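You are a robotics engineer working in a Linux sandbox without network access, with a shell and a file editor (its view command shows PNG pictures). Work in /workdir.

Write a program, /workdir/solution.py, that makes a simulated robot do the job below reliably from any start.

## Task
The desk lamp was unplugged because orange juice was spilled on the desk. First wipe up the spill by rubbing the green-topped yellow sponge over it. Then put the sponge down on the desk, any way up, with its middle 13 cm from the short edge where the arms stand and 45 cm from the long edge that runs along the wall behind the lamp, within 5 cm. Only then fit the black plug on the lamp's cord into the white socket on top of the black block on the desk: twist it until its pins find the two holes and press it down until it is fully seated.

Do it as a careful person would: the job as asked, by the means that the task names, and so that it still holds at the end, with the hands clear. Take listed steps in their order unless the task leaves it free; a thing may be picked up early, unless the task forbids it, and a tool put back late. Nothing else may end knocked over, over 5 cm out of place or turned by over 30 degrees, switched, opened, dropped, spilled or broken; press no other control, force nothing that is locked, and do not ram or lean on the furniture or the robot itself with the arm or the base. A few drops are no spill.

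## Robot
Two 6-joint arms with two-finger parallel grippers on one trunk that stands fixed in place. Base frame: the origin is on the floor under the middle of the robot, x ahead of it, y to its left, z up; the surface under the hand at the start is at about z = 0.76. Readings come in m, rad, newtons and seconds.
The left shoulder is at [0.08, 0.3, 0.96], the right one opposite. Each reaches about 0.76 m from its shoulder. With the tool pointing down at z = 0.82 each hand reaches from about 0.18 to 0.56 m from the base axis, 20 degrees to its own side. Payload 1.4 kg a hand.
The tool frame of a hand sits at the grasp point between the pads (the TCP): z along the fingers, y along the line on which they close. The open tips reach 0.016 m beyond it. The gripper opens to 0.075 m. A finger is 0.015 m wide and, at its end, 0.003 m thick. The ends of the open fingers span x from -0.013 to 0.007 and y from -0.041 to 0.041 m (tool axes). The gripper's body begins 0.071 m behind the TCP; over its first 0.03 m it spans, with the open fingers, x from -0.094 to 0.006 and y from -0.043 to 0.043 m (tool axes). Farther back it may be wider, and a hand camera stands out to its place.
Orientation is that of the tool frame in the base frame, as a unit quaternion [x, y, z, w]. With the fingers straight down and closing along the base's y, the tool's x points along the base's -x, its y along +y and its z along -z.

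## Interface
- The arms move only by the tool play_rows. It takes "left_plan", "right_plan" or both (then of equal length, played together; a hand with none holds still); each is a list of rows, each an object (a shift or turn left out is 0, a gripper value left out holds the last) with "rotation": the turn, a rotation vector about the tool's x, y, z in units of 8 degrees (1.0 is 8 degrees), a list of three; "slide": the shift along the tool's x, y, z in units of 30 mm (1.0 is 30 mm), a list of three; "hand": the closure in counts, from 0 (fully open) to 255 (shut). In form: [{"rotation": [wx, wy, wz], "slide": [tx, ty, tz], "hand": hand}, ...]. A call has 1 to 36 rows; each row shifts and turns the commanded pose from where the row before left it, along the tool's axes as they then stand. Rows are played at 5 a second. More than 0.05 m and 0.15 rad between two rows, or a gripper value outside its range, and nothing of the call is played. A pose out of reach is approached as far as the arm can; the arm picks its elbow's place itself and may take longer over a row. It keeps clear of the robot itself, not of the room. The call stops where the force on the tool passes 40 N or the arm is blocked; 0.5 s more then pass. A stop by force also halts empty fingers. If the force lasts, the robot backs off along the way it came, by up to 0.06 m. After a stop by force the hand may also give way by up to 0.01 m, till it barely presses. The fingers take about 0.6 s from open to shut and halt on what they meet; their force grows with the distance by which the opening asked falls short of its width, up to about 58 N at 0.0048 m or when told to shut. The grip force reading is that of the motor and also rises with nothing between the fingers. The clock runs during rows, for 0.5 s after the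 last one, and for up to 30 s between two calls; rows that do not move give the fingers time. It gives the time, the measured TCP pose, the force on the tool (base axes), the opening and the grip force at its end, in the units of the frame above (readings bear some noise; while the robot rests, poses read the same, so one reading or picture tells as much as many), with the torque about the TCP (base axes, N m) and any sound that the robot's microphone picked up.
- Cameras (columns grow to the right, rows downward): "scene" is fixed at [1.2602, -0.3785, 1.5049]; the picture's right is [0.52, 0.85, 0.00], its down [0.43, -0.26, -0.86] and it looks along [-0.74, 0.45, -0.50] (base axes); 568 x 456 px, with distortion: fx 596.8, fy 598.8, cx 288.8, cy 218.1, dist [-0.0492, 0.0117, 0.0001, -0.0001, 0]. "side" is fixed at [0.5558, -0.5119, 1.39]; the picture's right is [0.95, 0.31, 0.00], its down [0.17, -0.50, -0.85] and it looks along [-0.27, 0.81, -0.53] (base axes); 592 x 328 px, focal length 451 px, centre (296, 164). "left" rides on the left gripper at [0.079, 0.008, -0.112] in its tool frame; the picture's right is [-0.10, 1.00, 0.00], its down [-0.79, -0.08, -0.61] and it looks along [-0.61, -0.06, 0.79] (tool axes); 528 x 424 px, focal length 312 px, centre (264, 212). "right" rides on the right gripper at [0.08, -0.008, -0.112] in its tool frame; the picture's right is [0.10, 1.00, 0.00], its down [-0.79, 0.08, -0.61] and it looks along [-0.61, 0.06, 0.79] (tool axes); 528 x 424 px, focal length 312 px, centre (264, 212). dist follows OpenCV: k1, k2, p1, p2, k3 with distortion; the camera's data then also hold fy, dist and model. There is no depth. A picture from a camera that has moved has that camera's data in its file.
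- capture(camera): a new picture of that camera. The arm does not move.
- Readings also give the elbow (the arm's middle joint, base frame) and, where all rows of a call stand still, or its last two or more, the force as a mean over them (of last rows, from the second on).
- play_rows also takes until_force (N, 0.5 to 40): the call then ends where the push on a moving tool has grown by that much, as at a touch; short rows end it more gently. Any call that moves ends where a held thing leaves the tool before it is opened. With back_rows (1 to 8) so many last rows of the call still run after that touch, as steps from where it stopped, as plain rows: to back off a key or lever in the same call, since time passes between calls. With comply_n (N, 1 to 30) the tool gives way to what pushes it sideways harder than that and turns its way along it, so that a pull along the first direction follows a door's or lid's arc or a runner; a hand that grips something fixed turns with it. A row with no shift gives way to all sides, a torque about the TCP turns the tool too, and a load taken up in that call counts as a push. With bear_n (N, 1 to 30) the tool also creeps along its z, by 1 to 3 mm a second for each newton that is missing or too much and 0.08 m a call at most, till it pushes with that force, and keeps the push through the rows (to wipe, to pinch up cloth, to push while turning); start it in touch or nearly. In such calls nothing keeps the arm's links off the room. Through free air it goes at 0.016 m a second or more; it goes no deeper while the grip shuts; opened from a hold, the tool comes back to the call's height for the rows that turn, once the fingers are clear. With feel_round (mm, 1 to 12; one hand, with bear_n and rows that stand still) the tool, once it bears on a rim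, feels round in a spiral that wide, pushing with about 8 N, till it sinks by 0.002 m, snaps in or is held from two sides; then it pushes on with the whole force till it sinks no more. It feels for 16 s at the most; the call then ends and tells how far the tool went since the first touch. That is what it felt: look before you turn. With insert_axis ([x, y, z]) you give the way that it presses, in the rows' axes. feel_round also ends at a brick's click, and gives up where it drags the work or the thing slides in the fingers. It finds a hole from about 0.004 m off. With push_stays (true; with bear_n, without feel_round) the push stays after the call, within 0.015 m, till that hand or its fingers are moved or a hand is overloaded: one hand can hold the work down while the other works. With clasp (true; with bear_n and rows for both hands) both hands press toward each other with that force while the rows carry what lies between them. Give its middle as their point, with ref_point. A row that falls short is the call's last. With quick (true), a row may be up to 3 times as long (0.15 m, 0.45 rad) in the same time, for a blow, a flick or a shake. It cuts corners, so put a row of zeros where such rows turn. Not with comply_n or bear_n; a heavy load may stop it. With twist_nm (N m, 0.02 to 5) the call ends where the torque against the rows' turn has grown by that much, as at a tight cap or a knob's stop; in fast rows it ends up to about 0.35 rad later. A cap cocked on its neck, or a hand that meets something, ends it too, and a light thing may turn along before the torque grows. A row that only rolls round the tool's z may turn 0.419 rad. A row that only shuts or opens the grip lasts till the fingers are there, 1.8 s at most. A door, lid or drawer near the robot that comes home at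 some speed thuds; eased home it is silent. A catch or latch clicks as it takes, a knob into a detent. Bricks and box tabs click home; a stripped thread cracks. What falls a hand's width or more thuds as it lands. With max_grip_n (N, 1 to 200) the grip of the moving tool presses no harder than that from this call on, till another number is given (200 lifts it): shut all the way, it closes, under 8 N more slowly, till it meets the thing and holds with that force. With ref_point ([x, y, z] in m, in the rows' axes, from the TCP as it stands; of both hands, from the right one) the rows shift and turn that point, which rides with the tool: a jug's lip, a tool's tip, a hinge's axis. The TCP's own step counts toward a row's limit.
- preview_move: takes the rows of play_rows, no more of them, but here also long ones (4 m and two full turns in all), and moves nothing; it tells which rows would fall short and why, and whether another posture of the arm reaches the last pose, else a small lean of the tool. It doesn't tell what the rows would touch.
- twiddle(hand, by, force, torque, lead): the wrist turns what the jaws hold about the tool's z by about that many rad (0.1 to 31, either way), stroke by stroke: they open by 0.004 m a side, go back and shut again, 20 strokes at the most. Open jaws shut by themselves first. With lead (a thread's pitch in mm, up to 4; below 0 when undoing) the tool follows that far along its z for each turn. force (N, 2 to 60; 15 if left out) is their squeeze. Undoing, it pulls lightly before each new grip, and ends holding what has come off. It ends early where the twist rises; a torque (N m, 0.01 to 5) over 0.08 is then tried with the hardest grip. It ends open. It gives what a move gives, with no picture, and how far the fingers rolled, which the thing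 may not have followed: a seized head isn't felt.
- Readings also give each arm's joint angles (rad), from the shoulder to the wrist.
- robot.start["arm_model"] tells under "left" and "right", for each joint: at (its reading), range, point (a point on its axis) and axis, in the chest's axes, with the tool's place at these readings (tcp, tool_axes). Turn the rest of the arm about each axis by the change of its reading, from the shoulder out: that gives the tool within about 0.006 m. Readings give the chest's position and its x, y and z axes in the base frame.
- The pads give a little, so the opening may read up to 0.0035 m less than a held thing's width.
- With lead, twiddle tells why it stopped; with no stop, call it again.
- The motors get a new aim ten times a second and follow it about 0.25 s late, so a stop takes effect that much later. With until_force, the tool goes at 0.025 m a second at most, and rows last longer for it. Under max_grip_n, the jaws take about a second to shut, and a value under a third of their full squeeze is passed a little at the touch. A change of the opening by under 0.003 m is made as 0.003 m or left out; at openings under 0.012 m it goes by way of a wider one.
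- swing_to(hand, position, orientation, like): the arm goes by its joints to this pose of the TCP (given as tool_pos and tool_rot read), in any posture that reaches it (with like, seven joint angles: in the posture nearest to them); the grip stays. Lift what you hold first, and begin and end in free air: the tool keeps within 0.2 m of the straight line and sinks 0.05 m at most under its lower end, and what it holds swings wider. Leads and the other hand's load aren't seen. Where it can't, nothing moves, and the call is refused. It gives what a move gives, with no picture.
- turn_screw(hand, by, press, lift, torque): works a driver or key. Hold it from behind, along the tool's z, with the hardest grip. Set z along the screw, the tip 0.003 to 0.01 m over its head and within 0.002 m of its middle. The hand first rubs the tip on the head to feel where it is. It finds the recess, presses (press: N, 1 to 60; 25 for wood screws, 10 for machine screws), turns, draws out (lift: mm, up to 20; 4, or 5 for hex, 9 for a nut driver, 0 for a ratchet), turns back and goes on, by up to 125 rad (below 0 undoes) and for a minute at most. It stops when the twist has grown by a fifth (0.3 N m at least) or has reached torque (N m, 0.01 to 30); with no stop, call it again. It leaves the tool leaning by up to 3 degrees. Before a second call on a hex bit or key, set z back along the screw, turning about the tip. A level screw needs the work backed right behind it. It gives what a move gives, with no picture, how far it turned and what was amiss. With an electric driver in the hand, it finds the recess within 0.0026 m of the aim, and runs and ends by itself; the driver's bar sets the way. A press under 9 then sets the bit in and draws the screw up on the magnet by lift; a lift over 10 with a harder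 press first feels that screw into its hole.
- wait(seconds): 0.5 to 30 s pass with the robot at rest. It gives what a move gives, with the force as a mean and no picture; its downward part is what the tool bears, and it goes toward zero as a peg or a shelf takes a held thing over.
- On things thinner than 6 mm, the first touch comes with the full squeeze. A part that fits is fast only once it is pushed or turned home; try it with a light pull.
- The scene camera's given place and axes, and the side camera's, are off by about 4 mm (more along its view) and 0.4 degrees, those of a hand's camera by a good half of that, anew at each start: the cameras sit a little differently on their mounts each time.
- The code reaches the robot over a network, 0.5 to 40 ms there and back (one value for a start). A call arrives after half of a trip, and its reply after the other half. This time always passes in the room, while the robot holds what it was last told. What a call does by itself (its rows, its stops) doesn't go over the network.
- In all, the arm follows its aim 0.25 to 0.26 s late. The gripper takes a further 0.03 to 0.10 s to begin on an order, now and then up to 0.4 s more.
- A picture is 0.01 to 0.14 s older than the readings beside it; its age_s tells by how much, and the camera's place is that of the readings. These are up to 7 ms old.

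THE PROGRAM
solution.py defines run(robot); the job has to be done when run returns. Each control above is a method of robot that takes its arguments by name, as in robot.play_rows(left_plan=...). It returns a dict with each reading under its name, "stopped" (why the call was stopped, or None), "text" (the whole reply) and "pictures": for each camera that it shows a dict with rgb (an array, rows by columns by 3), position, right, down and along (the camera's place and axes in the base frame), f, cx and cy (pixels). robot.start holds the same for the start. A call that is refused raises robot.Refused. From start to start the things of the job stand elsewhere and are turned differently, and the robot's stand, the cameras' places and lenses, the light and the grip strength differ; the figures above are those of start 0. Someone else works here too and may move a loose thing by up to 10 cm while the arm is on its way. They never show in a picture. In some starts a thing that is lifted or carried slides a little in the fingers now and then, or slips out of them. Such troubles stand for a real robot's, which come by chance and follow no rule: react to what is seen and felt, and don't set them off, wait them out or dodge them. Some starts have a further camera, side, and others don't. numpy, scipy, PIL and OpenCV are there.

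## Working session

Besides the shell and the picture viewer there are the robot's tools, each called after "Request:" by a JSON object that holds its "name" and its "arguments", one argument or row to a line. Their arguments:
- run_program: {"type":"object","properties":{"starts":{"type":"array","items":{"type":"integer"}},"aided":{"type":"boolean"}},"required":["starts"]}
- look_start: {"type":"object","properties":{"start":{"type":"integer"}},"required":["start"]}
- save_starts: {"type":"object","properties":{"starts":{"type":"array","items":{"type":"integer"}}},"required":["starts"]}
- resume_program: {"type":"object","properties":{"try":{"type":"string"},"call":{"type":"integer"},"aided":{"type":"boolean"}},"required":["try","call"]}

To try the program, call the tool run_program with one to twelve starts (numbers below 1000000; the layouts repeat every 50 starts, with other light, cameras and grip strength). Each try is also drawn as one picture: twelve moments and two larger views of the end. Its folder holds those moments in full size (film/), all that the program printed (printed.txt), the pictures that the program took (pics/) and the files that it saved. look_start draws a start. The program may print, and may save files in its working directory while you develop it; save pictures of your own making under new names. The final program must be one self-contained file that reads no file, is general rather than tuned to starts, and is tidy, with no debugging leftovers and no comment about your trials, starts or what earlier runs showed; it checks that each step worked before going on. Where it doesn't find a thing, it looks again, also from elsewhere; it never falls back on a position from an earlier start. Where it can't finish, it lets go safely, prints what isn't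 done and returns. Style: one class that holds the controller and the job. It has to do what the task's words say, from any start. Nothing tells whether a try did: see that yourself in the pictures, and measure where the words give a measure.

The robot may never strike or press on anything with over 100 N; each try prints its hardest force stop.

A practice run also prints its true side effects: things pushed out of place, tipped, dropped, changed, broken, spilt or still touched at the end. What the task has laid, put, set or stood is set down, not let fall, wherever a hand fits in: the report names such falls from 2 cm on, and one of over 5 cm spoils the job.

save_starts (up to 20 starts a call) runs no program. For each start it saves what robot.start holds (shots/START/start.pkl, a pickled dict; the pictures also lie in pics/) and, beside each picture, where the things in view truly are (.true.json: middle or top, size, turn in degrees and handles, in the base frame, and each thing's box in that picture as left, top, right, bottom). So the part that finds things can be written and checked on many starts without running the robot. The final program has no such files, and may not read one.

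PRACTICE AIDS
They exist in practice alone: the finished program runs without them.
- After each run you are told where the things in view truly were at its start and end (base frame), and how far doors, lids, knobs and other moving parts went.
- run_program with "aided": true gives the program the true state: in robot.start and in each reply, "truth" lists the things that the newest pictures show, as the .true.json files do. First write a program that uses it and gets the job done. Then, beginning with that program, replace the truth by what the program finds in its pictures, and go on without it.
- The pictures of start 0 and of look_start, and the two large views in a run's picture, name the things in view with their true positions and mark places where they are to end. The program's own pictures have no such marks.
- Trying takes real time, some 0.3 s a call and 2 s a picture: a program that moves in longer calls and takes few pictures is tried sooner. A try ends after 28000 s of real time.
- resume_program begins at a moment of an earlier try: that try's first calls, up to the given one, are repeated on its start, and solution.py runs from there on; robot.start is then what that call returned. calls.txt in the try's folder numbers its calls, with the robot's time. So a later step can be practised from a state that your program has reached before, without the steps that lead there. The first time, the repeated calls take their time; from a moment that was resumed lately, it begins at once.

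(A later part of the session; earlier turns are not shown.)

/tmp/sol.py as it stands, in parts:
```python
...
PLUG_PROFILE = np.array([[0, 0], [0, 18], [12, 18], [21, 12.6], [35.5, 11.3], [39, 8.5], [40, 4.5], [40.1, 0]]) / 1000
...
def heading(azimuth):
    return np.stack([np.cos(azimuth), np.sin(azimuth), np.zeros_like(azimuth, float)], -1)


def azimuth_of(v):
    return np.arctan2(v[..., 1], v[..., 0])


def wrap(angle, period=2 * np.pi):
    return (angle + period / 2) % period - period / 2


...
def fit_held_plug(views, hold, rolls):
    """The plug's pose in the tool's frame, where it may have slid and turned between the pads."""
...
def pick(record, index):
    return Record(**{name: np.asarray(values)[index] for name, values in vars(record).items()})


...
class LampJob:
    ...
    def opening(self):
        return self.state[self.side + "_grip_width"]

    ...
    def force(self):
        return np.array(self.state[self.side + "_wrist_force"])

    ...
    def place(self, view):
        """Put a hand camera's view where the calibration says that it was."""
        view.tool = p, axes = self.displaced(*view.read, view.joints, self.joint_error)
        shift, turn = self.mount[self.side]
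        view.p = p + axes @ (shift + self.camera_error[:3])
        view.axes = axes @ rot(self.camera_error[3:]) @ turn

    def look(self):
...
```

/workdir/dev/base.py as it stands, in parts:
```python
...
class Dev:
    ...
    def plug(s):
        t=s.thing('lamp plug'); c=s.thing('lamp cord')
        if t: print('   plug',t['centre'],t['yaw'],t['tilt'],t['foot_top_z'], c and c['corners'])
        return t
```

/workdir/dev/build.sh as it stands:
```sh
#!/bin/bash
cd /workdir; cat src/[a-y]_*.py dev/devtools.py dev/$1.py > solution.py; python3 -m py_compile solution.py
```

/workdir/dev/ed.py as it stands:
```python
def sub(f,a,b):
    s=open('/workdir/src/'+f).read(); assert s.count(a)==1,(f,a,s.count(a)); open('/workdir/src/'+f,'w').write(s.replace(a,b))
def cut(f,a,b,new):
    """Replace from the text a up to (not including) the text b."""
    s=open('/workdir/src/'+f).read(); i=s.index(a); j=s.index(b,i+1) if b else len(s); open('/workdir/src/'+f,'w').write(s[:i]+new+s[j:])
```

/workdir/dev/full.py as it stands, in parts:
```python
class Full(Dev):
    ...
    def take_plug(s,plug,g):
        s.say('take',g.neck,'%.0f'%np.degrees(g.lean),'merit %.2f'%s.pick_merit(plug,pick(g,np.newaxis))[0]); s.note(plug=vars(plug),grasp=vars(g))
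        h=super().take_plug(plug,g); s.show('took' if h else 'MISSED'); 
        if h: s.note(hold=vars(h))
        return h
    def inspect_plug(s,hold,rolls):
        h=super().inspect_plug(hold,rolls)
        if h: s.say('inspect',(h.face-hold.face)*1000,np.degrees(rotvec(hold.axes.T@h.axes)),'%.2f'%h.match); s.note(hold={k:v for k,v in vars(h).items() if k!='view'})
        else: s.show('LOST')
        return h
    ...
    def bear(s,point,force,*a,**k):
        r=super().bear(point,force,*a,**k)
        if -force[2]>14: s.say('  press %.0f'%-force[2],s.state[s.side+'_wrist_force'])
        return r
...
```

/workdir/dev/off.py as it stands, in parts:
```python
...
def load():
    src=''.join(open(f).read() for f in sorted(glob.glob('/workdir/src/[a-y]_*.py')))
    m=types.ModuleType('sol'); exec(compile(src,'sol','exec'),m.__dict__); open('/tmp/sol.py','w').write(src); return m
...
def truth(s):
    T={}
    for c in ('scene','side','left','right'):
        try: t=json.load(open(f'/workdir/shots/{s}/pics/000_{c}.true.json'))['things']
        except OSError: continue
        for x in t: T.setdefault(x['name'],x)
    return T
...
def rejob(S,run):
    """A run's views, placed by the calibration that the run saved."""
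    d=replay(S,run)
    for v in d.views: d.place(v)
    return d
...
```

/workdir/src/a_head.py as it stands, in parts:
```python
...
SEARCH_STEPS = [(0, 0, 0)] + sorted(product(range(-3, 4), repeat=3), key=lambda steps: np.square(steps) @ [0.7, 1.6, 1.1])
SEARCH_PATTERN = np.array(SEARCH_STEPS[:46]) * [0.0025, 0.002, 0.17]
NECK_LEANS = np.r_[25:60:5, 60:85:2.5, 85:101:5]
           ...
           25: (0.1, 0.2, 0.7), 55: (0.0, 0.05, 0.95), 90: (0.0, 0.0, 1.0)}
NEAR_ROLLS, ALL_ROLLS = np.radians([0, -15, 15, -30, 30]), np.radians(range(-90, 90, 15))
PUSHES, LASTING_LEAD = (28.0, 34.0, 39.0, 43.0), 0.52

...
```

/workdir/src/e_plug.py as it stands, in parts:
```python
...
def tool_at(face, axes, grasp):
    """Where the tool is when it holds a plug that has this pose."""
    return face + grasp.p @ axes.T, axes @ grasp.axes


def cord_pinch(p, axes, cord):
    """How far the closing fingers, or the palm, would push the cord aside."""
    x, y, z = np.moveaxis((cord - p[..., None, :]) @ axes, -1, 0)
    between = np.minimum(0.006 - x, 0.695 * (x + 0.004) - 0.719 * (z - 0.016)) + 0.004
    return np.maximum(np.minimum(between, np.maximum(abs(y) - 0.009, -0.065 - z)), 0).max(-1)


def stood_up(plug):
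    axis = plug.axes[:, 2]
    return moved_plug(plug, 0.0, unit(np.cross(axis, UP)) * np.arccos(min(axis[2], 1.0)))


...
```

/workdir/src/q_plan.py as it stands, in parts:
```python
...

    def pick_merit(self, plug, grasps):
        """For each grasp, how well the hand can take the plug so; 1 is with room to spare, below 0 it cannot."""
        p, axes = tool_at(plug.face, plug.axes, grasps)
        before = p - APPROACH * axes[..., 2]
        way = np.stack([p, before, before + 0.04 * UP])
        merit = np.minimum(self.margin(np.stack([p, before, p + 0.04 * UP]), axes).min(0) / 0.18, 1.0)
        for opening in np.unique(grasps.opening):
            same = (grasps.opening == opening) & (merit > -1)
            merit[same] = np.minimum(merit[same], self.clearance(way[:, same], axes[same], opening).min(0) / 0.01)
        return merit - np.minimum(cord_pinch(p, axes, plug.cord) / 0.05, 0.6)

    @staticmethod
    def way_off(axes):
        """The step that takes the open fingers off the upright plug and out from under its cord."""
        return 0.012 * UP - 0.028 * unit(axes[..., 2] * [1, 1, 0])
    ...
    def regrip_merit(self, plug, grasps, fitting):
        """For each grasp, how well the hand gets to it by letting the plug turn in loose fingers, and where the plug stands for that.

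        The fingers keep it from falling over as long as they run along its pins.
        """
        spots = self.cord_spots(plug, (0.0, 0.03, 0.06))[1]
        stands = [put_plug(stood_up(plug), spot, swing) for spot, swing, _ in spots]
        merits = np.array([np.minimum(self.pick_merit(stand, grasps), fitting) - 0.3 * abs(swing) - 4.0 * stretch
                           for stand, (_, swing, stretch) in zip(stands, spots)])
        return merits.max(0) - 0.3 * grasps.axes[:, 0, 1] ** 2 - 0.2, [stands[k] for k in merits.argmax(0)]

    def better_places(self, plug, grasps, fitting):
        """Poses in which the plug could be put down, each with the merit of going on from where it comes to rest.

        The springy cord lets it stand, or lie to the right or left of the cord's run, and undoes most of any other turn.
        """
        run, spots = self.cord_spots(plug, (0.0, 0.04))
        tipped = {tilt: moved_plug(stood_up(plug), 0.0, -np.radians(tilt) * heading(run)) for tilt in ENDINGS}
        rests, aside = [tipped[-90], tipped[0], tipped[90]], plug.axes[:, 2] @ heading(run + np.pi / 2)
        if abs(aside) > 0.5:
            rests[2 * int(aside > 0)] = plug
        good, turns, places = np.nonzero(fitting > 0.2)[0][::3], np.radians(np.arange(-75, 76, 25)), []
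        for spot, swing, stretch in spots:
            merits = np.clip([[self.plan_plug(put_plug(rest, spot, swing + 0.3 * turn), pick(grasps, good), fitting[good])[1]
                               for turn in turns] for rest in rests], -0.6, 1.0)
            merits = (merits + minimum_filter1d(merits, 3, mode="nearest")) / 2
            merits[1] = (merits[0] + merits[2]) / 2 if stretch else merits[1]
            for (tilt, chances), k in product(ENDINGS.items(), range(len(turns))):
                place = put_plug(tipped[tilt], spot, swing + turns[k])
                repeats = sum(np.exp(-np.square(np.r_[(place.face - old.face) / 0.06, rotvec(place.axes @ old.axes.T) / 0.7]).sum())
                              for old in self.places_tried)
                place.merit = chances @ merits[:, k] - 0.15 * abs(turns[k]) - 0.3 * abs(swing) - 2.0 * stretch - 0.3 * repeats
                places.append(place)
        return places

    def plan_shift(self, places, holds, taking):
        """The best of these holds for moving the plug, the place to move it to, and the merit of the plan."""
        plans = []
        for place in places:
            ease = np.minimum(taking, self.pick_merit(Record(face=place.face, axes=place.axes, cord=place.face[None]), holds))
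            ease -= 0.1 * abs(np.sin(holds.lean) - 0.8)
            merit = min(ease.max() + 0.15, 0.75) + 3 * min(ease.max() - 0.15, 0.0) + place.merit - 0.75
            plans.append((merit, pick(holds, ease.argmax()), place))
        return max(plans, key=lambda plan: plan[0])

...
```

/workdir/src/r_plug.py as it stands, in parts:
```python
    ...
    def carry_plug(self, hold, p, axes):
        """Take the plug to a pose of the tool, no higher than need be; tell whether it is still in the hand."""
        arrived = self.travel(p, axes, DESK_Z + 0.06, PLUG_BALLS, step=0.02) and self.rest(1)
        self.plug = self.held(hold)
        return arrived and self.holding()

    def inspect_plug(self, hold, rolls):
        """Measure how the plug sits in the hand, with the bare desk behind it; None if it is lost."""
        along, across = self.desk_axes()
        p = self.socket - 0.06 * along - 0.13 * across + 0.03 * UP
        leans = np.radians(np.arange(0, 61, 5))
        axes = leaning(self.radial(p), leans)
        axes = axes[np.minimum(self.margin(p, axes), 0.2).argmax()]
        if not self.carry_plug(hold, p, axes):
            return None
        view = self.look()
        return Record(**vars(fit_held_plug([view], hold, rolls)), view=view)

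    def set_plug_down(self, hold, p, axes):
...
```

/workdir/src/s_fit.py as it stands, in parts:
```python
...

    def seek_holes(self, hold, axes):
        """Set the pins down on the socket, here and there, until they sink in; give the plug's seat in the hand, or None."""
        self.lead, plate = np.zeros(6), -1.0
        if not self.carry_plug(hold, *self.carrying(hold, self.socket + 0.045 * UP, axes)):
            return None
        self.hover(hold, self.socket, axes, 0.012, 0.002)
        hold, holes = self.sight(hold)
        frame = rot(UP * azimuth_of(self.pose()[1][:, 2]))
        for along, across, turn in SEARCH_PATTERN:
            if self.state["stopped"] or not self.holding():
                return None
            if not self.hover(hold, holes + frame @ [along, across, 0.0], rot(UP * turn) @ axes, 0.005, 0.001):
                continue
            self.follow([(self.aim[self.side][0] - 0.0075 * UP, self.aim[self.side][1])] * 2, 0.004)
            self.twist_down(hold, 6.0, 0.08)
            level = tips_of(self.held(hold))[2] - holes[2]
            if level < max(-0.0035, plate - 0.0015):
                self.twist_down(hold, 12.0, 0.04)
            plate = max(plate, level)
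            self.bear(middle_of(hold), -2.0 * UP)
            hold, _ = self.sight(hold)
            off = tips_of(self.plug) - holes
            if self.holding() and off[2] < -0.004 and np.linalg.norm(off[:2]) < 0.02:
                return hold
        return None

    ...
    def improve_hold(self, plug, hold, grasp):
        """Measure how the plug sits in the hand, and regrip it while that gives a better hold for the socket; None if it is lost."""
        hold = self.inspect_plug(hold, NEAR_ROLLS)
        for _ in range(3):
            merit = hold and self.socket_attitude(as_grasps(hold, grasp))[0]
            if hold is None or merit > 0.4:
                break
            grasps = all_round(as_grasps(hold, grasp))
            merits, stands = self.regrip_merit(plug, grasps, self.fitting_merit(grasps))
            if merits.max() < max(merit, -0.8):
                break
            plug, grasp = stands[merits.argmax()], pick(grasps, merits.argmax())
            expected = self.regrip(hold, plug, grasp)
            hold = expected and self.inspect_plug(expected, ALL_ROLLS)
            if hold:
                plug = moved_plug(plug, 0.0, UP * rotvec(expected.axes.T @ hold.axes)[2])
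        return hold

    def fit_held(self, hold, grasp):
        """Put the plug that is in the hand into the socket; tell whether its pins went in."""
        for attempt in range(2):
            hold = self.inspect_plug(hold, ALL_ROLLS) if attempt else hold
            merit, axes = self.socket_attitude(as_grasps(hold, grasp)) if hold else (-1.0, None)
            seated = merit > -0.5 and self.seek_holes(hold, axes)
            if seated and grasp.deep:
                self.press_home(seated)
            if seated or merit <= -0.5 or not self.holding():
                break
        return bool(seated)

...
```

```bash
cd /workdir && python3 - <<'E'
import sys; sys.path.insert(0,'dev')
from ed import *
cut('e_plug.py','def cord_pinch','def stood_up','''def cord_trouble(plug, grasps):
    """How badly each grasp upsets the plug by its cord: open fingers that run into it are worse than closing ones."""
    p, axes = tool_at(plug.face, plug.axes, grasps)
    x, y, z = np.moveaxis((plug.cord - p[..., None, :]) @ axes, -1, 0)
    depth = np.minimum(0.006 - x, 0.695 * (x + 0.004) - 0.719 * (z - 0.016)) + 0.003
    outside = abs(y) - grasps.opening[:, None] / 2
    pushed = np.where(abs(outside - 0.0035) < 0.0085, depth, 0.0) / 0.018
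    pinched = np.where(outside < 0, np.minimum(depth, np.maximum(abs(y) - 0.009, -0.065 - z)), 0.0) / 0.05
    return np.clip(pushed.max(-1), 0.0, 1.0) + np.clip(pinched.max(-1), 0.0, 0.3)


def with_slack_cord(plug, azimuth):
    """The plug with a cord that bends off toward an azimuth."""
    bend = np.minimum(np.arange(12) * 0.27, 1.8)[:, None]
    steps = 0.007 * (np.cos(bend) * plug.axes[:, 2] + np.sin(bend) * heading(azimuth))
    return Record(**{**vars(plug), "cord": plug.face + PLUG_PROFILE[-1, 0] * plug.axes[:, 2] + steps.cumsum(0)})


''')
sub('q_plan.py','''    def pick_merit(self, plug, grasps):
        """For each grasp, how well the hand can take the plug so; 1 is with room to spare, below 0 it cannot."""''','''    def reach_merit(self, plug, grasps):
        """For each grasp, how well the hand gets to the plug; 1 is with room to spare, below 0 it cannot."""''')
sub('q_plan.py','''        return merit - np.minimum(cord_pinch(p, axes, plug.cord) / 0.05, 0.6)
''','''        return merit

    def pick_merit(self, plug, grasps):
        return self.reach_merit(plug, grasps) - cord_trouble(plug, grasps)
''')
sub('q_plan.py','np.minimum(self.pick_merit(stand, grasps), fitting) - 0.3 * abs(swing) - 4.0 * stretch','np.minimum(self.reach_merit(stand, grasps) - 0.3 * cord_trouble(stand, grasps), fitting)\n                           - 0.3 * abs(swing) - 4.0 * stretch')
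sub('q_plan.py','self.pick_merit(Record(face=place.face, axes=place.axes, cord=place.face[None]), holds)','self.reach_merit(place, holds)')
sub('q_plan.py','''        rests, aside = [tipped[-90], tipped[0], tipped[90]], plug.axes[:, 2] @ heading(run + np.pi / 2)
''','''        rests = [with_slack_cord(tipped[tilt], run) for tilt in (-90, 0, 90)]
        aside = plug.axes[:, 2] @ heading(run + np.pi / 2)
''')
E
cat /tmp/t12.py; cat /tmp/t66.py; cat src/o_room.py
```

```text
import sys; sys.path.insert(0,'/workdir/dev')
from off import *
import time
S=load(); np.set_printoptions(precision=2,suppress=True,linewidth=200)
LY={12:-61,16:-51,31:-67,36:-58,37:-55,41:-66,18:98,29:129,32:145,39:90,40:150,43:111,46:92,47:127}
G=S.plug_grasps(S.NECK_LEANS[S.NECK_LEANS<=85],range(25,71,5),5)
def setup(s):
    d=S.LampJob(Fake(s)); T=truth(s); d.side='right' if s==7 else 'left'
    d.socket=np.r_[T['desk socket']['centre'][:2],S.SOCKET_Z]; d.desk_azimuth=np.radians(T['desk socket']['yaw']); ex,ey=d.desk_axes(); d.corner=np.r_[d.socket[:2],0.76]-0.33*ex+0.07*ey
    B=np.zeros((141,141),np.uint8); B[66:107,54:75]=1; d.bulky=0.005*cv2.distanceTransform(1-B,cv2.DIST_L2,3)
    d.sponge=S.Record(middle=d.sponge_goal(),yaw=0.0); t=T['lamp plug']
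    A=S.rot(S.UP*np.radians(t['yaw']))
    if s in LY: A=S.rot(S.UP*np.radians(LY[s]-90))@S.rot([np.radians(t['tilt']),0,0])
    face=np.array(t['centre'])-0.0105*A[:,2]; plug=S.Record(face=face,axes=A)
    on=S.unit((d.corner+0.593*ex-0.03*ey-face)*[1,1,0]); an=np.linspace(0,np.pi/2,6)[:,None]
    arch=face+0.055*A[:,2]+0.02*(np.sin(an)*A[:,2]+(1-np.cos(an))*on); plug.cord=np.vstack([arch,arch[-1]+np.outer([0.01,0.02,0.03],on)]); d.plug_home=S.middle_of(plug)
    return d,plug
def desc(d,plug): 
    a=plug.axes; return 'at %s tilt %.0f h %.0f pins %.0f'%((plug.face-d.socket)[:2],np.degrees(np.arccos(np.clip(a[2,2],-1,1))),np.degrees(S.azimuth_of(a[:,2])),np.degrees(S.azimuth_of(a[:,0]))%180)
if __name__=='__main__':
  for s in [int(a) for a in sys.argv[1:]] or range(50):
    d,plug=setup(s)
    t0=time.process_time(); fit=d.fitting_merit(G); g=G; f0=fit; fit=np.maximum(fit,d.regrip_merit(plug,G,fit)[0].reshape(-1,72).max(1).repeat(72)-0.3*G.axes[:,0,1]**8)
    i,m=d.plan_plug(plug,g,fit)
    line=f"{s}{'L' if s in LY else ''} {m:.2f} {'' if g.neck[i] else 'ring'} {np.degrees(g.lean[i]):.0f}{' RG' if fit[i]>f0[i] else ''}"
    if m<0.3:
        line='\n'+line+' r %.2f '%np.linalg.norm((d.socket-d.shoulder())[:2])+desc(d,plug)
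        H,tk=d.shift_holds(plug); mm,h,pl=d.plan_shift(d.better_places(plug,g,fit),H,tk)
        line+=f" -> {mm:.2f} take {tk.max():.2f}/{d.pick_merit(plug,S.pick(h,np.newaxis))[0]:.2f} th {np.degrees(h.lean):.0f} {'' if h.neck else 'ring'} {desc(d,pl)} after {pl.merit:.2f} {time.process_time()-t0:.1f}s\n"
    print(line,end=' | ')
import sys; sys.path.insert(0,'/workdir/dev')
from off import *
np.set_printoptions(precision=2,suppress=True,linewidth=220)
S=load()
for run in sys.argv[1:]:
    d=rejob(S,run); print(run,d.socket,np.degrees(d.desk_azimuth),'radial',np.degrees(d.radial(d.socket)),'jerr',np.degrees(d.joint_error))
    print(np.degrees(np.array(d.robot.start['arm_model'][d.side]['range'])).T)
    g=S.plug_grasps(S.NECK_LEANS,(),5); att=S.rot(S.UP*d.desk_azimuth)
    gap=np.outer(np.where(g.deep,0,0.011),S.UP); p,A=S.tool_at(d.socket+gap,att,g)
    rel=np.degrees(S.wrap(S.azimuth_of(A[...,1])-np.pi/2-d.desk_azimuth)); c=np.degrees(d.radial(d.socket)-d.desk_azimuth)
    for lean in (55,60,65,70,72.5,77.5,82.5):
        k=np.nonzero((abs(np.degrees(g.lean)-lean)<1)&(abs(rel-c)<48))[0]; k=k[np.argsort(rel[k])]
        if lean==55: print('     ',' '.join('%8.0f'%x for x in rel[k]))
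        reach=d.margin(np.stack([p[k],p[k]+0.045*S.UP-gap[k]]),A[k]).min(0)
        room=np.minimum(d.clearance(p[k],A[k],0.036),d.wall_room(p[k]+d.way_off(A[k]),A[k])+0.006)
        print('%5.1f'%lean,' '.join('%4.0f/%-3.0f'%(a*100,b*1000) for a,b in zip(reach,room)))

    # -------------------------------------------------------------------- room

    def desk_axes(self):
        """Along the desk away from the arms, and across it toward the wall."""
        return heading(self.desk_azimuth), heading(self.desk_azimuth + np.pi / 2)

    def fixed_views(self):
        return [view for name, view in self.first_views.items() if name not in SIDES]

    def fresh_views(self):
        """New pictures from the fixed cameras."""
        return [Record(**{**vars(view), "rgb": make_view(self.robot.capture(camera=name)["pictures"][name], self.gains[name]).rgb})
                for name, view in self.first_views.items() if name not in SIDES]

    def align_cameras(self):
        """Shift the fixed cameras so that they show the socket where the hand has found it."""
        for view in self.fixed_views():
            view.p = view.p - plate_offset(view, self.socket, self.desk_azimuth)

    def find_corner(self):
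        """Measure where the desk's short edge meets the long edge by the wall."""
        along, across = self.desk_axes()
        origin = np.r_[self.socket[:2], DESK_Z]
        beside = np.r_[np.linspace(-0.28, -0.09, 35), np.linspace(0.11, 0.22, 25)]
        for target in (origin - 0.3 * along - 0.3 * across, origin - 0.3 * along, origin - 0.15 * along):
            self.look_from(target, 0, 0, 0.99)
            views = self.views + self.fixed_views()
            long = edge_distance(views, origin, across, np.outer(beside, along), (0.04, 0.3))
            short = edge_distance(views, origin, -along, np.outer(np.linspace(-0.5, 0.03, 60), across), (0.1, 0.6))
            if long and short:
                self.corner = origin + long * across - short * along
                return
        raise GiveUp("the desk's edges were not found")

    def map_desk(self):
        """Keep how far each place on the desk is from bulky things other than the socket and the sponge."""
        along, across = self.desk_axes()
        points = level_grid(self.corner + 0.35 * (along - across) + 0.005 * UP, 0.35, 0.005, self.desk_azimuth)
        bulky = bulky_things(self.views + self.fixed_views(), points) & (self.block_distance(points) > 0.05)
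        bulky &= box_distance(points, self.sponge.middle, self.sponge.yaw, SPONGE_SIZE / 2) > 0.04
        self.bulky = 0.005 * cv2.distanceTransform((~bulky).astype(np.uint8), cv2.DIST_L2, 3)

    def block_distance(self, points):
        rise = (SOCKET_Z - DESK_Z) * UP
        return np.minimum(box_distance(points, self.socket - rise, self.desk_azimuth, rise + [PLATE_HALF, PLATE_HALF, 0]),
                          box_distance(points, self.socket - 1.16 * rise, self.desk_azimuth, rise + [BLOCK_HALF, BLOCK_HALF, 0]))

    def room_distance(self, points, sponge=True):
        """How far points are from the wall and from what stands on the desk, the plug aside."""
        along, across = self.desk_axes()
        cells = np.clip(np.rint(np.stack([(points - self.corner) @ along, (points - self.corner) @ across + 0.7]) / 0.005), 0, 140)
        beside = self.bulky[tuple(cells.astype(int))]
        distances = [np.hypot(beside, np.maximum(points[..., 2] - DESK_Z - BULKY_HEIGHT, 0)), self.block_distance(points),
                     WALL_BEHIND_SOCKET - (points - self.socket) @ across]
        if sponge:
            distances.append(box_distance(points, self.sponge.middle, self.sponge.yaw, SPONGE_SIZE / 2))
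        return np.min(distances, 0)

    @staticmethod
    def hand_balls(p, axes, opening, load):
        """The centres and radii of balls that cover the fingers, what they hold, and the hand at these poses."""
        finger = FINGER_BALLS + [0.0, opening / 2, 0.0, 0.0]
        balls = np.vstack([finger, finger * [1, -1, 1, 1]] + [load] * (load is not None) + [HAND_BALLS])
        return np.asarray(p)[..., None, :] + balls[:, :3] @ np.swapaxes(axes, -1, -2), balls[:, 3]

    def clearance(self, p, axes, opening, sponge=True, plug=False, load=None):
        """How far the hand stays from the room; its fingers may come down to the desk."""
        centres, radii = self.hand_balls(p, axes, opening, load)
        distance = self.room_distance(centres, sponge)
        above = centres[..., 2] - DESK_Z + 0.008 * (np.arange(len(radii)) < 2 * len(FINGER_BALLS))
        if plug and self.plug is not None:
            distance = np.minimum(distance, box_distance(centres, np.r_[middle_of(self.plug)[:2], DESK_Z], 0.0, [0.025, 0.025, 0.09]))
        return np.minimum((np.minimum(distance, above) - radii).min(-1), self.wall_room(p, axes))
```

```bash
cd /workdir && python3 dev/rep.py 045 8 | grep -v "reach" | cut -c1-170 | sed -n 9,42p; python3 - <<'E'
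import pickle,numpy as np
start,log,cal=pickle.load(open('/workdir/runs/045_start8/log.pkl','rb'))
print([t for t in start['truth'] if t['name'] in('desk socket','lamp plug')], cal['socket'], np.degrees(cal['desk_azimuth']))
E
```

```text
 81 juice 0.0 cm2 
 98 plug [793.7 198.3 778.5] tilt 3 pins 80 match 0.88 sure 0.29 n5 ([0.791, 0.194, 0.789], -101.0, 1)
 98 shift -1.17 [738.2 210.2 779.0] tilt 0
 98 take True 65 merit -0.07
112 took p [782.5 199.6 813.4] az 5 lean 68 F [-7.3, 1.6, 0.5] w 0.0238 ([0.794, 0.193, 0.79], -101.0, 3)
117 inspect [-0.2 -1.3 1.6] [4.7 -0.3 3.0] 0.70
118 attitude -13.26 tilt 0
118 attitude -13.26 tilt 0
118 shift -0.64 [734.9 216.1 780.3] tilt 25
123 laid p [732.0 207.6 816.7] az -7 lean 59 F [0.7, -0.2, 1.9] w 0.0238 ([0.74, 0.211, 0.793], -113.0, 25)
147 plug [744.1 213.8 775.9] tilt 69 pins 123 match 0.73 sure 0.40 n5 ([0.742, 0.2, 0.781], -63.0, 70)
147 shift 0.32 [731.2 247.4 779.4] tilt 55
147 take True 70 merit 0.83
159 took p [738.8 185.8 789.3] az -39 lean 67 F [-2.8, 1.6, 1.9] w 0.0241 ([0.743, 0.2, 0.78], -63.0, 70)
169 laid p [718.9 225.7 808.1] az -87 lean 43 F [-4.0, 0.1, 0.9] w 0.0238 ([0.729, 0.235, 0.793], -148.0, 57)
193 plug [729.3 250.9 776.7] tilt 71 pins 173 match 0.70 sure 0.09 n5 ([0.725, 0.236, 0.781], -74.0, 70)
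193 take True 68 merit 0.77
205 took p [718.4 223.3 787.6] az -41 lean 69 F [-3.9, 1.6, 2.6] w 0.0241 ([0.726, 0.237, 0.78], -74.0, 74)
210 inspect [0.7 0.4 0.8] [-4.8 1.8 4.6] 0.54
211 attitude 0.76 tilt 4
211 attitude 0.76 tilt 4
217 sight off [2.1 -0.1 11.9] slip 0 track 0 p [776.7 339.2 869.0] az -20 lean 70 F [-0.5, -0.6, 2.8] w 0.0241 ([0.782, 0.33, 0.846], -88.0, 2)
225 sight off [1.3 0.9 0.3] slip 0 track 0 p [775.9 340.5 857.4] az -20 lean 71 F [3.6, 1.2, 1.9] w 0.0241 ([0.781, 0.332, 0.835], -88.0, 1)
231 sight off [0.6 0.9 0.1] slip 0 track 0 p [775.4 340.6 857.2] az -20 lean 70 F [-3.5, -1.4, 2.0] w 0.0241 ([0.78, 0.332, 0.835], -88.0, 1)
239 sight off [0.6 0.4 -0.1] slip 0 track 0 p [774.5 339.8 857.0] az -21 lean 71 F [-1.5, 0.1, 1.2] w 0.0241 ([0.779, 0.332, 0.835], -88.0, 2)
245 sight off [6.7 -0.2 -0.2] slip 0 track 0 p [780.2 339.1 856.7] az -20 lean 72 F [-5.5, -0.1, 1.6] w 0.0241 ([0.785, 0.331, 0.834], -88.0, 2)
252 sight off [0.9 1.3 0.2] slip 0 track 0 p [774.6 339.6 857.3] az -11 lean 71 F [5.0, -0.1, 1.2] w 0.0241 ([0.78, 0.331, 0.835], -79.0, 1)
258 sight off [1.4 -1.0 0.0] slip 0 track 0 p [775.3 338.4 857.0] az -21 lean 71 F [2.1, 0.9, 1.7] w 0.0241 ([0.78, 0.33, 0.834], -88.0, 1)
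266 sight off [1.3 3.1 -0.1] slip 0 track 0 p [775.7 342.7 857.0] az -21 lean 71 F [-7.8, -1.3, 2.4] w 0.0241 ([0.78, 0.333, 0.835], -88.0, 1)
275 sight off [1.6 2.3 0.1] slip 0 track 0 p [774.7 340.5 857.1] az -12 lean 72 F [-2.9, 0.4, 1.8] w 0.0241 ([0.78, 0.332, 0.835], -78.0, 1)
284 sight off [2.6 2.4 -0.0] slip 0 track 0 p [776.5 340.6 857.1] az -12 lean 71 F [-7.9, -0.8, 2.1] w 0.0238 ([0.781, 0.331, 0.835], -78.0, 0)
290 sight off [-1.5 0.9 0.1] slip 0 track 0 p [772.8 340.5 857.1] az -21 lean 71 F [-1.0, -0.9, 2.4] w 0.0238 ([0.777, 0.33, 0.835], -88.0, 0)
297 sight off [-4.6 5.0 0.1] slip 1 track 0 p [773.4 344.1 856.9] az -21 lean 71 F [-9.8, -1.7, 2.1] w 0.0238 ([0.778, 0.334, 0.835], -87.0, 1)
304 sight off [5.1 -2.7 1.3] slip 1 track 0 p [776.0 338.5 857.1] az -22 lean 75 F [0.7, 0.4, 1.6] w 0.0238 ([0.782, 0.328, 0.835], -88.0, 3)
[{'name': 'lamp plug', 'centre': [0.791, 0.194, 0.789], 'size': [0.036, 0.036, 0.059], 'yaw': -101.0, 'tilt': 1, 'foot_top_z': [0.76, 0.819]}, {'name': 'desk socket', 'centre': [0.78, 0.33, 0.794], 'size': [0.084, 0.084, 0.022], 'yaw': 0.0, 'tilt': 0, 'foot_top_z': [0.783, 0.805]}] [0.78159387 0.33552725 0.805     ] 0.502525802245323
```

```bash
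cd /workdir && cat > /tmp/t79.py <<'E'
import sys; sys.path.insert(0,'/workdir/dev')
from off import *
S=load(); data=[]
for f in sorted(glob.glob('/workdir/runs/0[34]*/log.pkl'))[::-1][int(sys.argv[1])::2]:
    run=f.split('/')[-2]
    if int(run[:3])<36: continue
    try: d=rejob(S,run)
    except Exception as e: continue
    N=[(i,k) for i,(nm,k,r) in enumerate(d.log) if nm=='note']
    for (i0,k0),(i1,k1),(i2,k2) in zip(N,N[1:],N[2:]):
        if 'grasp' in k0 and 'hold' in k1 and 'hold' in k2 and 'match' in k2['hold']:
            v=[v for v in d.views if v.call<=i2][-1]
            data.append(dict(run=run,i=i2,plug=k0['plug'],grasp=k0['grasp'],hold=k1['hold'],res=k2['hold'],view=vars(v),truth=v.truth.get('lamp plug')))
pickle.dump(data,open('/tmp/insp%s.pkl'%sys.argv[1],'wb')); print(len(data))
E
(python3 /tmp/t79.py 0 & python3 /tmp/t79.py 1; wait)
cat > /tmp/t80.py <<'E'
import sys; sys.path.insert(0,'/workdir/dev')
from off import *
S=load(); data=sum([pickle.load(open('/tmp/insp%d.pkl'%k,'rb')) for k in (0,1)],[])
for D in sorted(data,key=lambda D:D['plug']['sure']):
    v=S.Record(**D['view']); h=S.Record(**D['hold']); t=D['truth']; out=[]
    ax=lambda f:v.tool[1]@f.axes
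    err=lambda f:np.degrees(S.wrap(S.azimuth_of(ax(f)[:,0])-np.radians(t['yaw']),np.pi)) if t else np.nan
    for R in (S.NEAR_ROLLS,S.ALL_ROLLS):
        f=S.fit_held_plug([v],h,R); out.append('%4.0f m%.2f s%.0f'%(err(f),f.match,f.score))
    print(D['run'][:3],D['run'][9:],'sure %.2f'%D['plug']['sure'],'before %4.0f'%err(h),*out,'rel %.0f'%np.degrees(np.arcsin(abs(f.axes[1,0]))))
E
python3 /tmp/t80.py | paste - -
```

```text
22
23
038 16 sure 0.06 before    1   -3 m0.71 s61   -3 m0.71 s61 rel 37	045 8 sure 0.09 before   87  -89 m0.54 s48   -0 m0.77 s69 rel 69
041 6 sure 0.12 before    6    0 m0.66 s55    0 m0.66 s55 rel 10	044 24 sure 0.23 before    9   -0 m0.74 s53   -0 m0.74 s53 rel 58
041 23 sure 0.24 before   -1   -1 m0.76 s62   -1 m0.76 s62 rel 62	044 25 sure 0.29 before  -20    0 m0.65 s52    0 m0.65 s52 rel 10
045 8 sure 0.29 before    1    4 m0.70 s55    4 m0.70 s55 rel 78	044 42 sure 0.30 before    2   -1 m0.60 s51   -1 m0.60 s51 rel 61
040 22 sure 0.31 before   -5   -0 m0.79 s65   -0 m0.79 s65 rel 70	041 3 sure 0.34 before   -5    0 m0.57 s47    0 m0.57 s47 rel 6
040 40 sure 0.34 before   -5    2 m0.60 s52    2 m0.60 s52 rel 58	038 2 sure 0.40 before    1   -0 m0.72 s62   -0 m0.72 s62 rel 26
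044 38 sure 0.40 before    4    0 m0.63 s54    0 m0.63 s54 rel 28	044 35 sure 0.40 before    6    0 m0.68 s52    0 m0.68 s52 rel 14
041 10 sure 0.41 before    4    1 m0.65 s55    1 m0.65 s55 rel 42	041 13 sure 0.44 before  -14    1 m0.64 s47    1 m0.64 s47 rel 27
041 9 sure 0.45 before    0    0 m0.79 s66    0 m0.79 s66 rel 44	038 4 sure 0.45 before   -2   -0 m0.73 s58   -0 m0.73 s58 rel 28
044 27 sure 0.46 before    3   -2 m0.72 s60   -2 m0.72 s60 rel 51	037 4 sure 0.47 before    1   -1 m0.75 s67   -1 m0.75 s67 rel 36
041 14 sure 0.47 before   10    1 m0.78 s69    1 m0.78 s69 rel 12	041 19 sure 0.48 before   -6   -2 m0.60 s50   -2 m0.60 s50 rel 7
044 41 sure 0.48 before   -2    1 m0.78 s60    1 m0.78 s60 rel 36	045 7 sure 0.48 before    6    3 m0.69 s56    3 m0.69 s56 rel 67
041 20 sure 0.49 before  -20   -3 m0.72 s51   -3 m0.72 s51 rel 30	038 2 sure 0.50 before    1    1 m0.70 s57    1 m0.70 s57 rel 20
044 33 sure 0.52 before    3    1 m0.77 s60    1 m0.77 s60 rel 55	045 31 sure 0.53 before   -0   -1 m0.74 s57   -1 m0.74 s57 rel 11
044 36 sure 0.55 before    1   -0 m0.76 s57   -0 m0.76 s57 rel 58	040 32 sure 0.55 before   -3    1 m0.65 s60    1 m0.65 s60 rel 59
041 17 sure 0.68 before   -2    0 m0.73 s59    0 m0.73 s59 rel 38	044 28 sure 0.70 before    3    1 m0.75 s64    1 m0.75 s64 rel 2
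044 26 sure 0.72 before   -2   -1 m0.82 s68   -1 m0.82 s68 rel 53	037 12 sure 0.79 before   -2   -0 m0.69 s58   -0 m0.69 s58 rel 61
041 15 sure 0.83 before  -10    0 m0.64 s52    0 m0.64 s52 rel 3	045 43 sure 0.86 before   -1    3 m0.79 s62    3 m0.79 s62 rel 79
038 46 sure 0.94 before   -1   -6 m0.57 s49   -6 m0.57 s49 rel 84	044 34 sure 0.95 before    2    1 m0.69 s55    1 m0.69 s55 rel 10
045 31 sure 0.97 before   -8   -0 m0.81 s66   -0 m0.81 s66 rel 51	040 18 sure 1.06 before   -1    0 m0.75 s67    0 m0.75 s67 rel 64
037 37 sure 1.06 before   -2    1 m0.78 s68    1 m0.78 s68 rel 62	037 1 sure 1.10 before    1    1 m0.66 s42    1 m0.66 s42 rel 89
038 46 sure 1.20 before    2    2 m0.55 s46    2 m0.55 s46 rel 85	037 31 sure 1.28 before   -7   -1 m0.78 s63   -1 m0.78 s63 rel 14
037 31 sure 1.33 before    2    1 m0.68 s56    1 m0.68 s56 rel 7	
```

```bash
cd /workdir && python3 - <<'E'
import sys; sys.path.insert(0,'dev')
from ed import *
sub('a_head.py','NEAR_ROLLS, ALL_ROLLS = np.radians([0, -15, 15, -30, 30]), np.radians(range(-90, 90, 15))\n','')
sub('r_plug.py','def inspect_plug(self, hold, rolls):','def inspect_plug(self, hold):')
sub('r_plug.py','''        if not self.carry_plug(hold, p, axes):
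            return None
        view = self.look()
        return Record(**vars(fit_held_plug([view], hold, rolls)), view=view)
''','''        if not self.carry_plug(hold, p, axes):
            return None
        return fit_held_plug([self.look()], hold, np.radians(range(-90, 90, 15)))
''')
sub('s_fit.py','self.inspect_plug(hold, NEAR_ROLLS)','self.inspect_plug(hold)')
sub('s_fit.py','self.inspect_plug(expected, ALL_ROLLS)','self.inspect_plug(expected)')
sub('s_fit.py','''        for attempt in range(2):
            hold = self.inspect_plug(hold, ALL_ROLLS) if attempt else hold
''','''        for attempt, steps in enumerate((7, 18, 36)):
            hold = self.inspect_plug(hold) if attempt else hold
''')
sub('s_fit.py','self.seek_holes(hold, axes)','self.seek_holes(hold, axes, SEARCH_PATTERN[:steps])')
sub('s_fit.py','def seek_holes(self, hold, axes):','def seek_holes(self, hold, axes, pattern):')
sub('s_fit.py','in SEARCH_PATTERN:','in pattern:')
sub('a_head.py','np.array(SEARCH_STEPS[:46])','np.array(SEARCH_STEPS)')
s=open('dev/full.py').read()
s=s.replace('def inspect_plug(s,hold,rolls):','def inspect_plug(s,hold):').replace('inspect_plug(hold,rolls)','inspect_plug(hold)')
s=s.replace("'merit %.2f'%s.pick_merit(plug,pick(g,np.newaxis))[0])","'merit %.2f/c%.1f'%(s.pick_merit(plug,pick(g,np.newaxis))[0],cord_trouble(plug,pick(g,np.newaxis))[0]))").replace('if -force[2]>14','if -force[2]>11')
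open('dev/full.py','w').write(s)
E
bash dev/build.sh full
```

```text
(no output)
```

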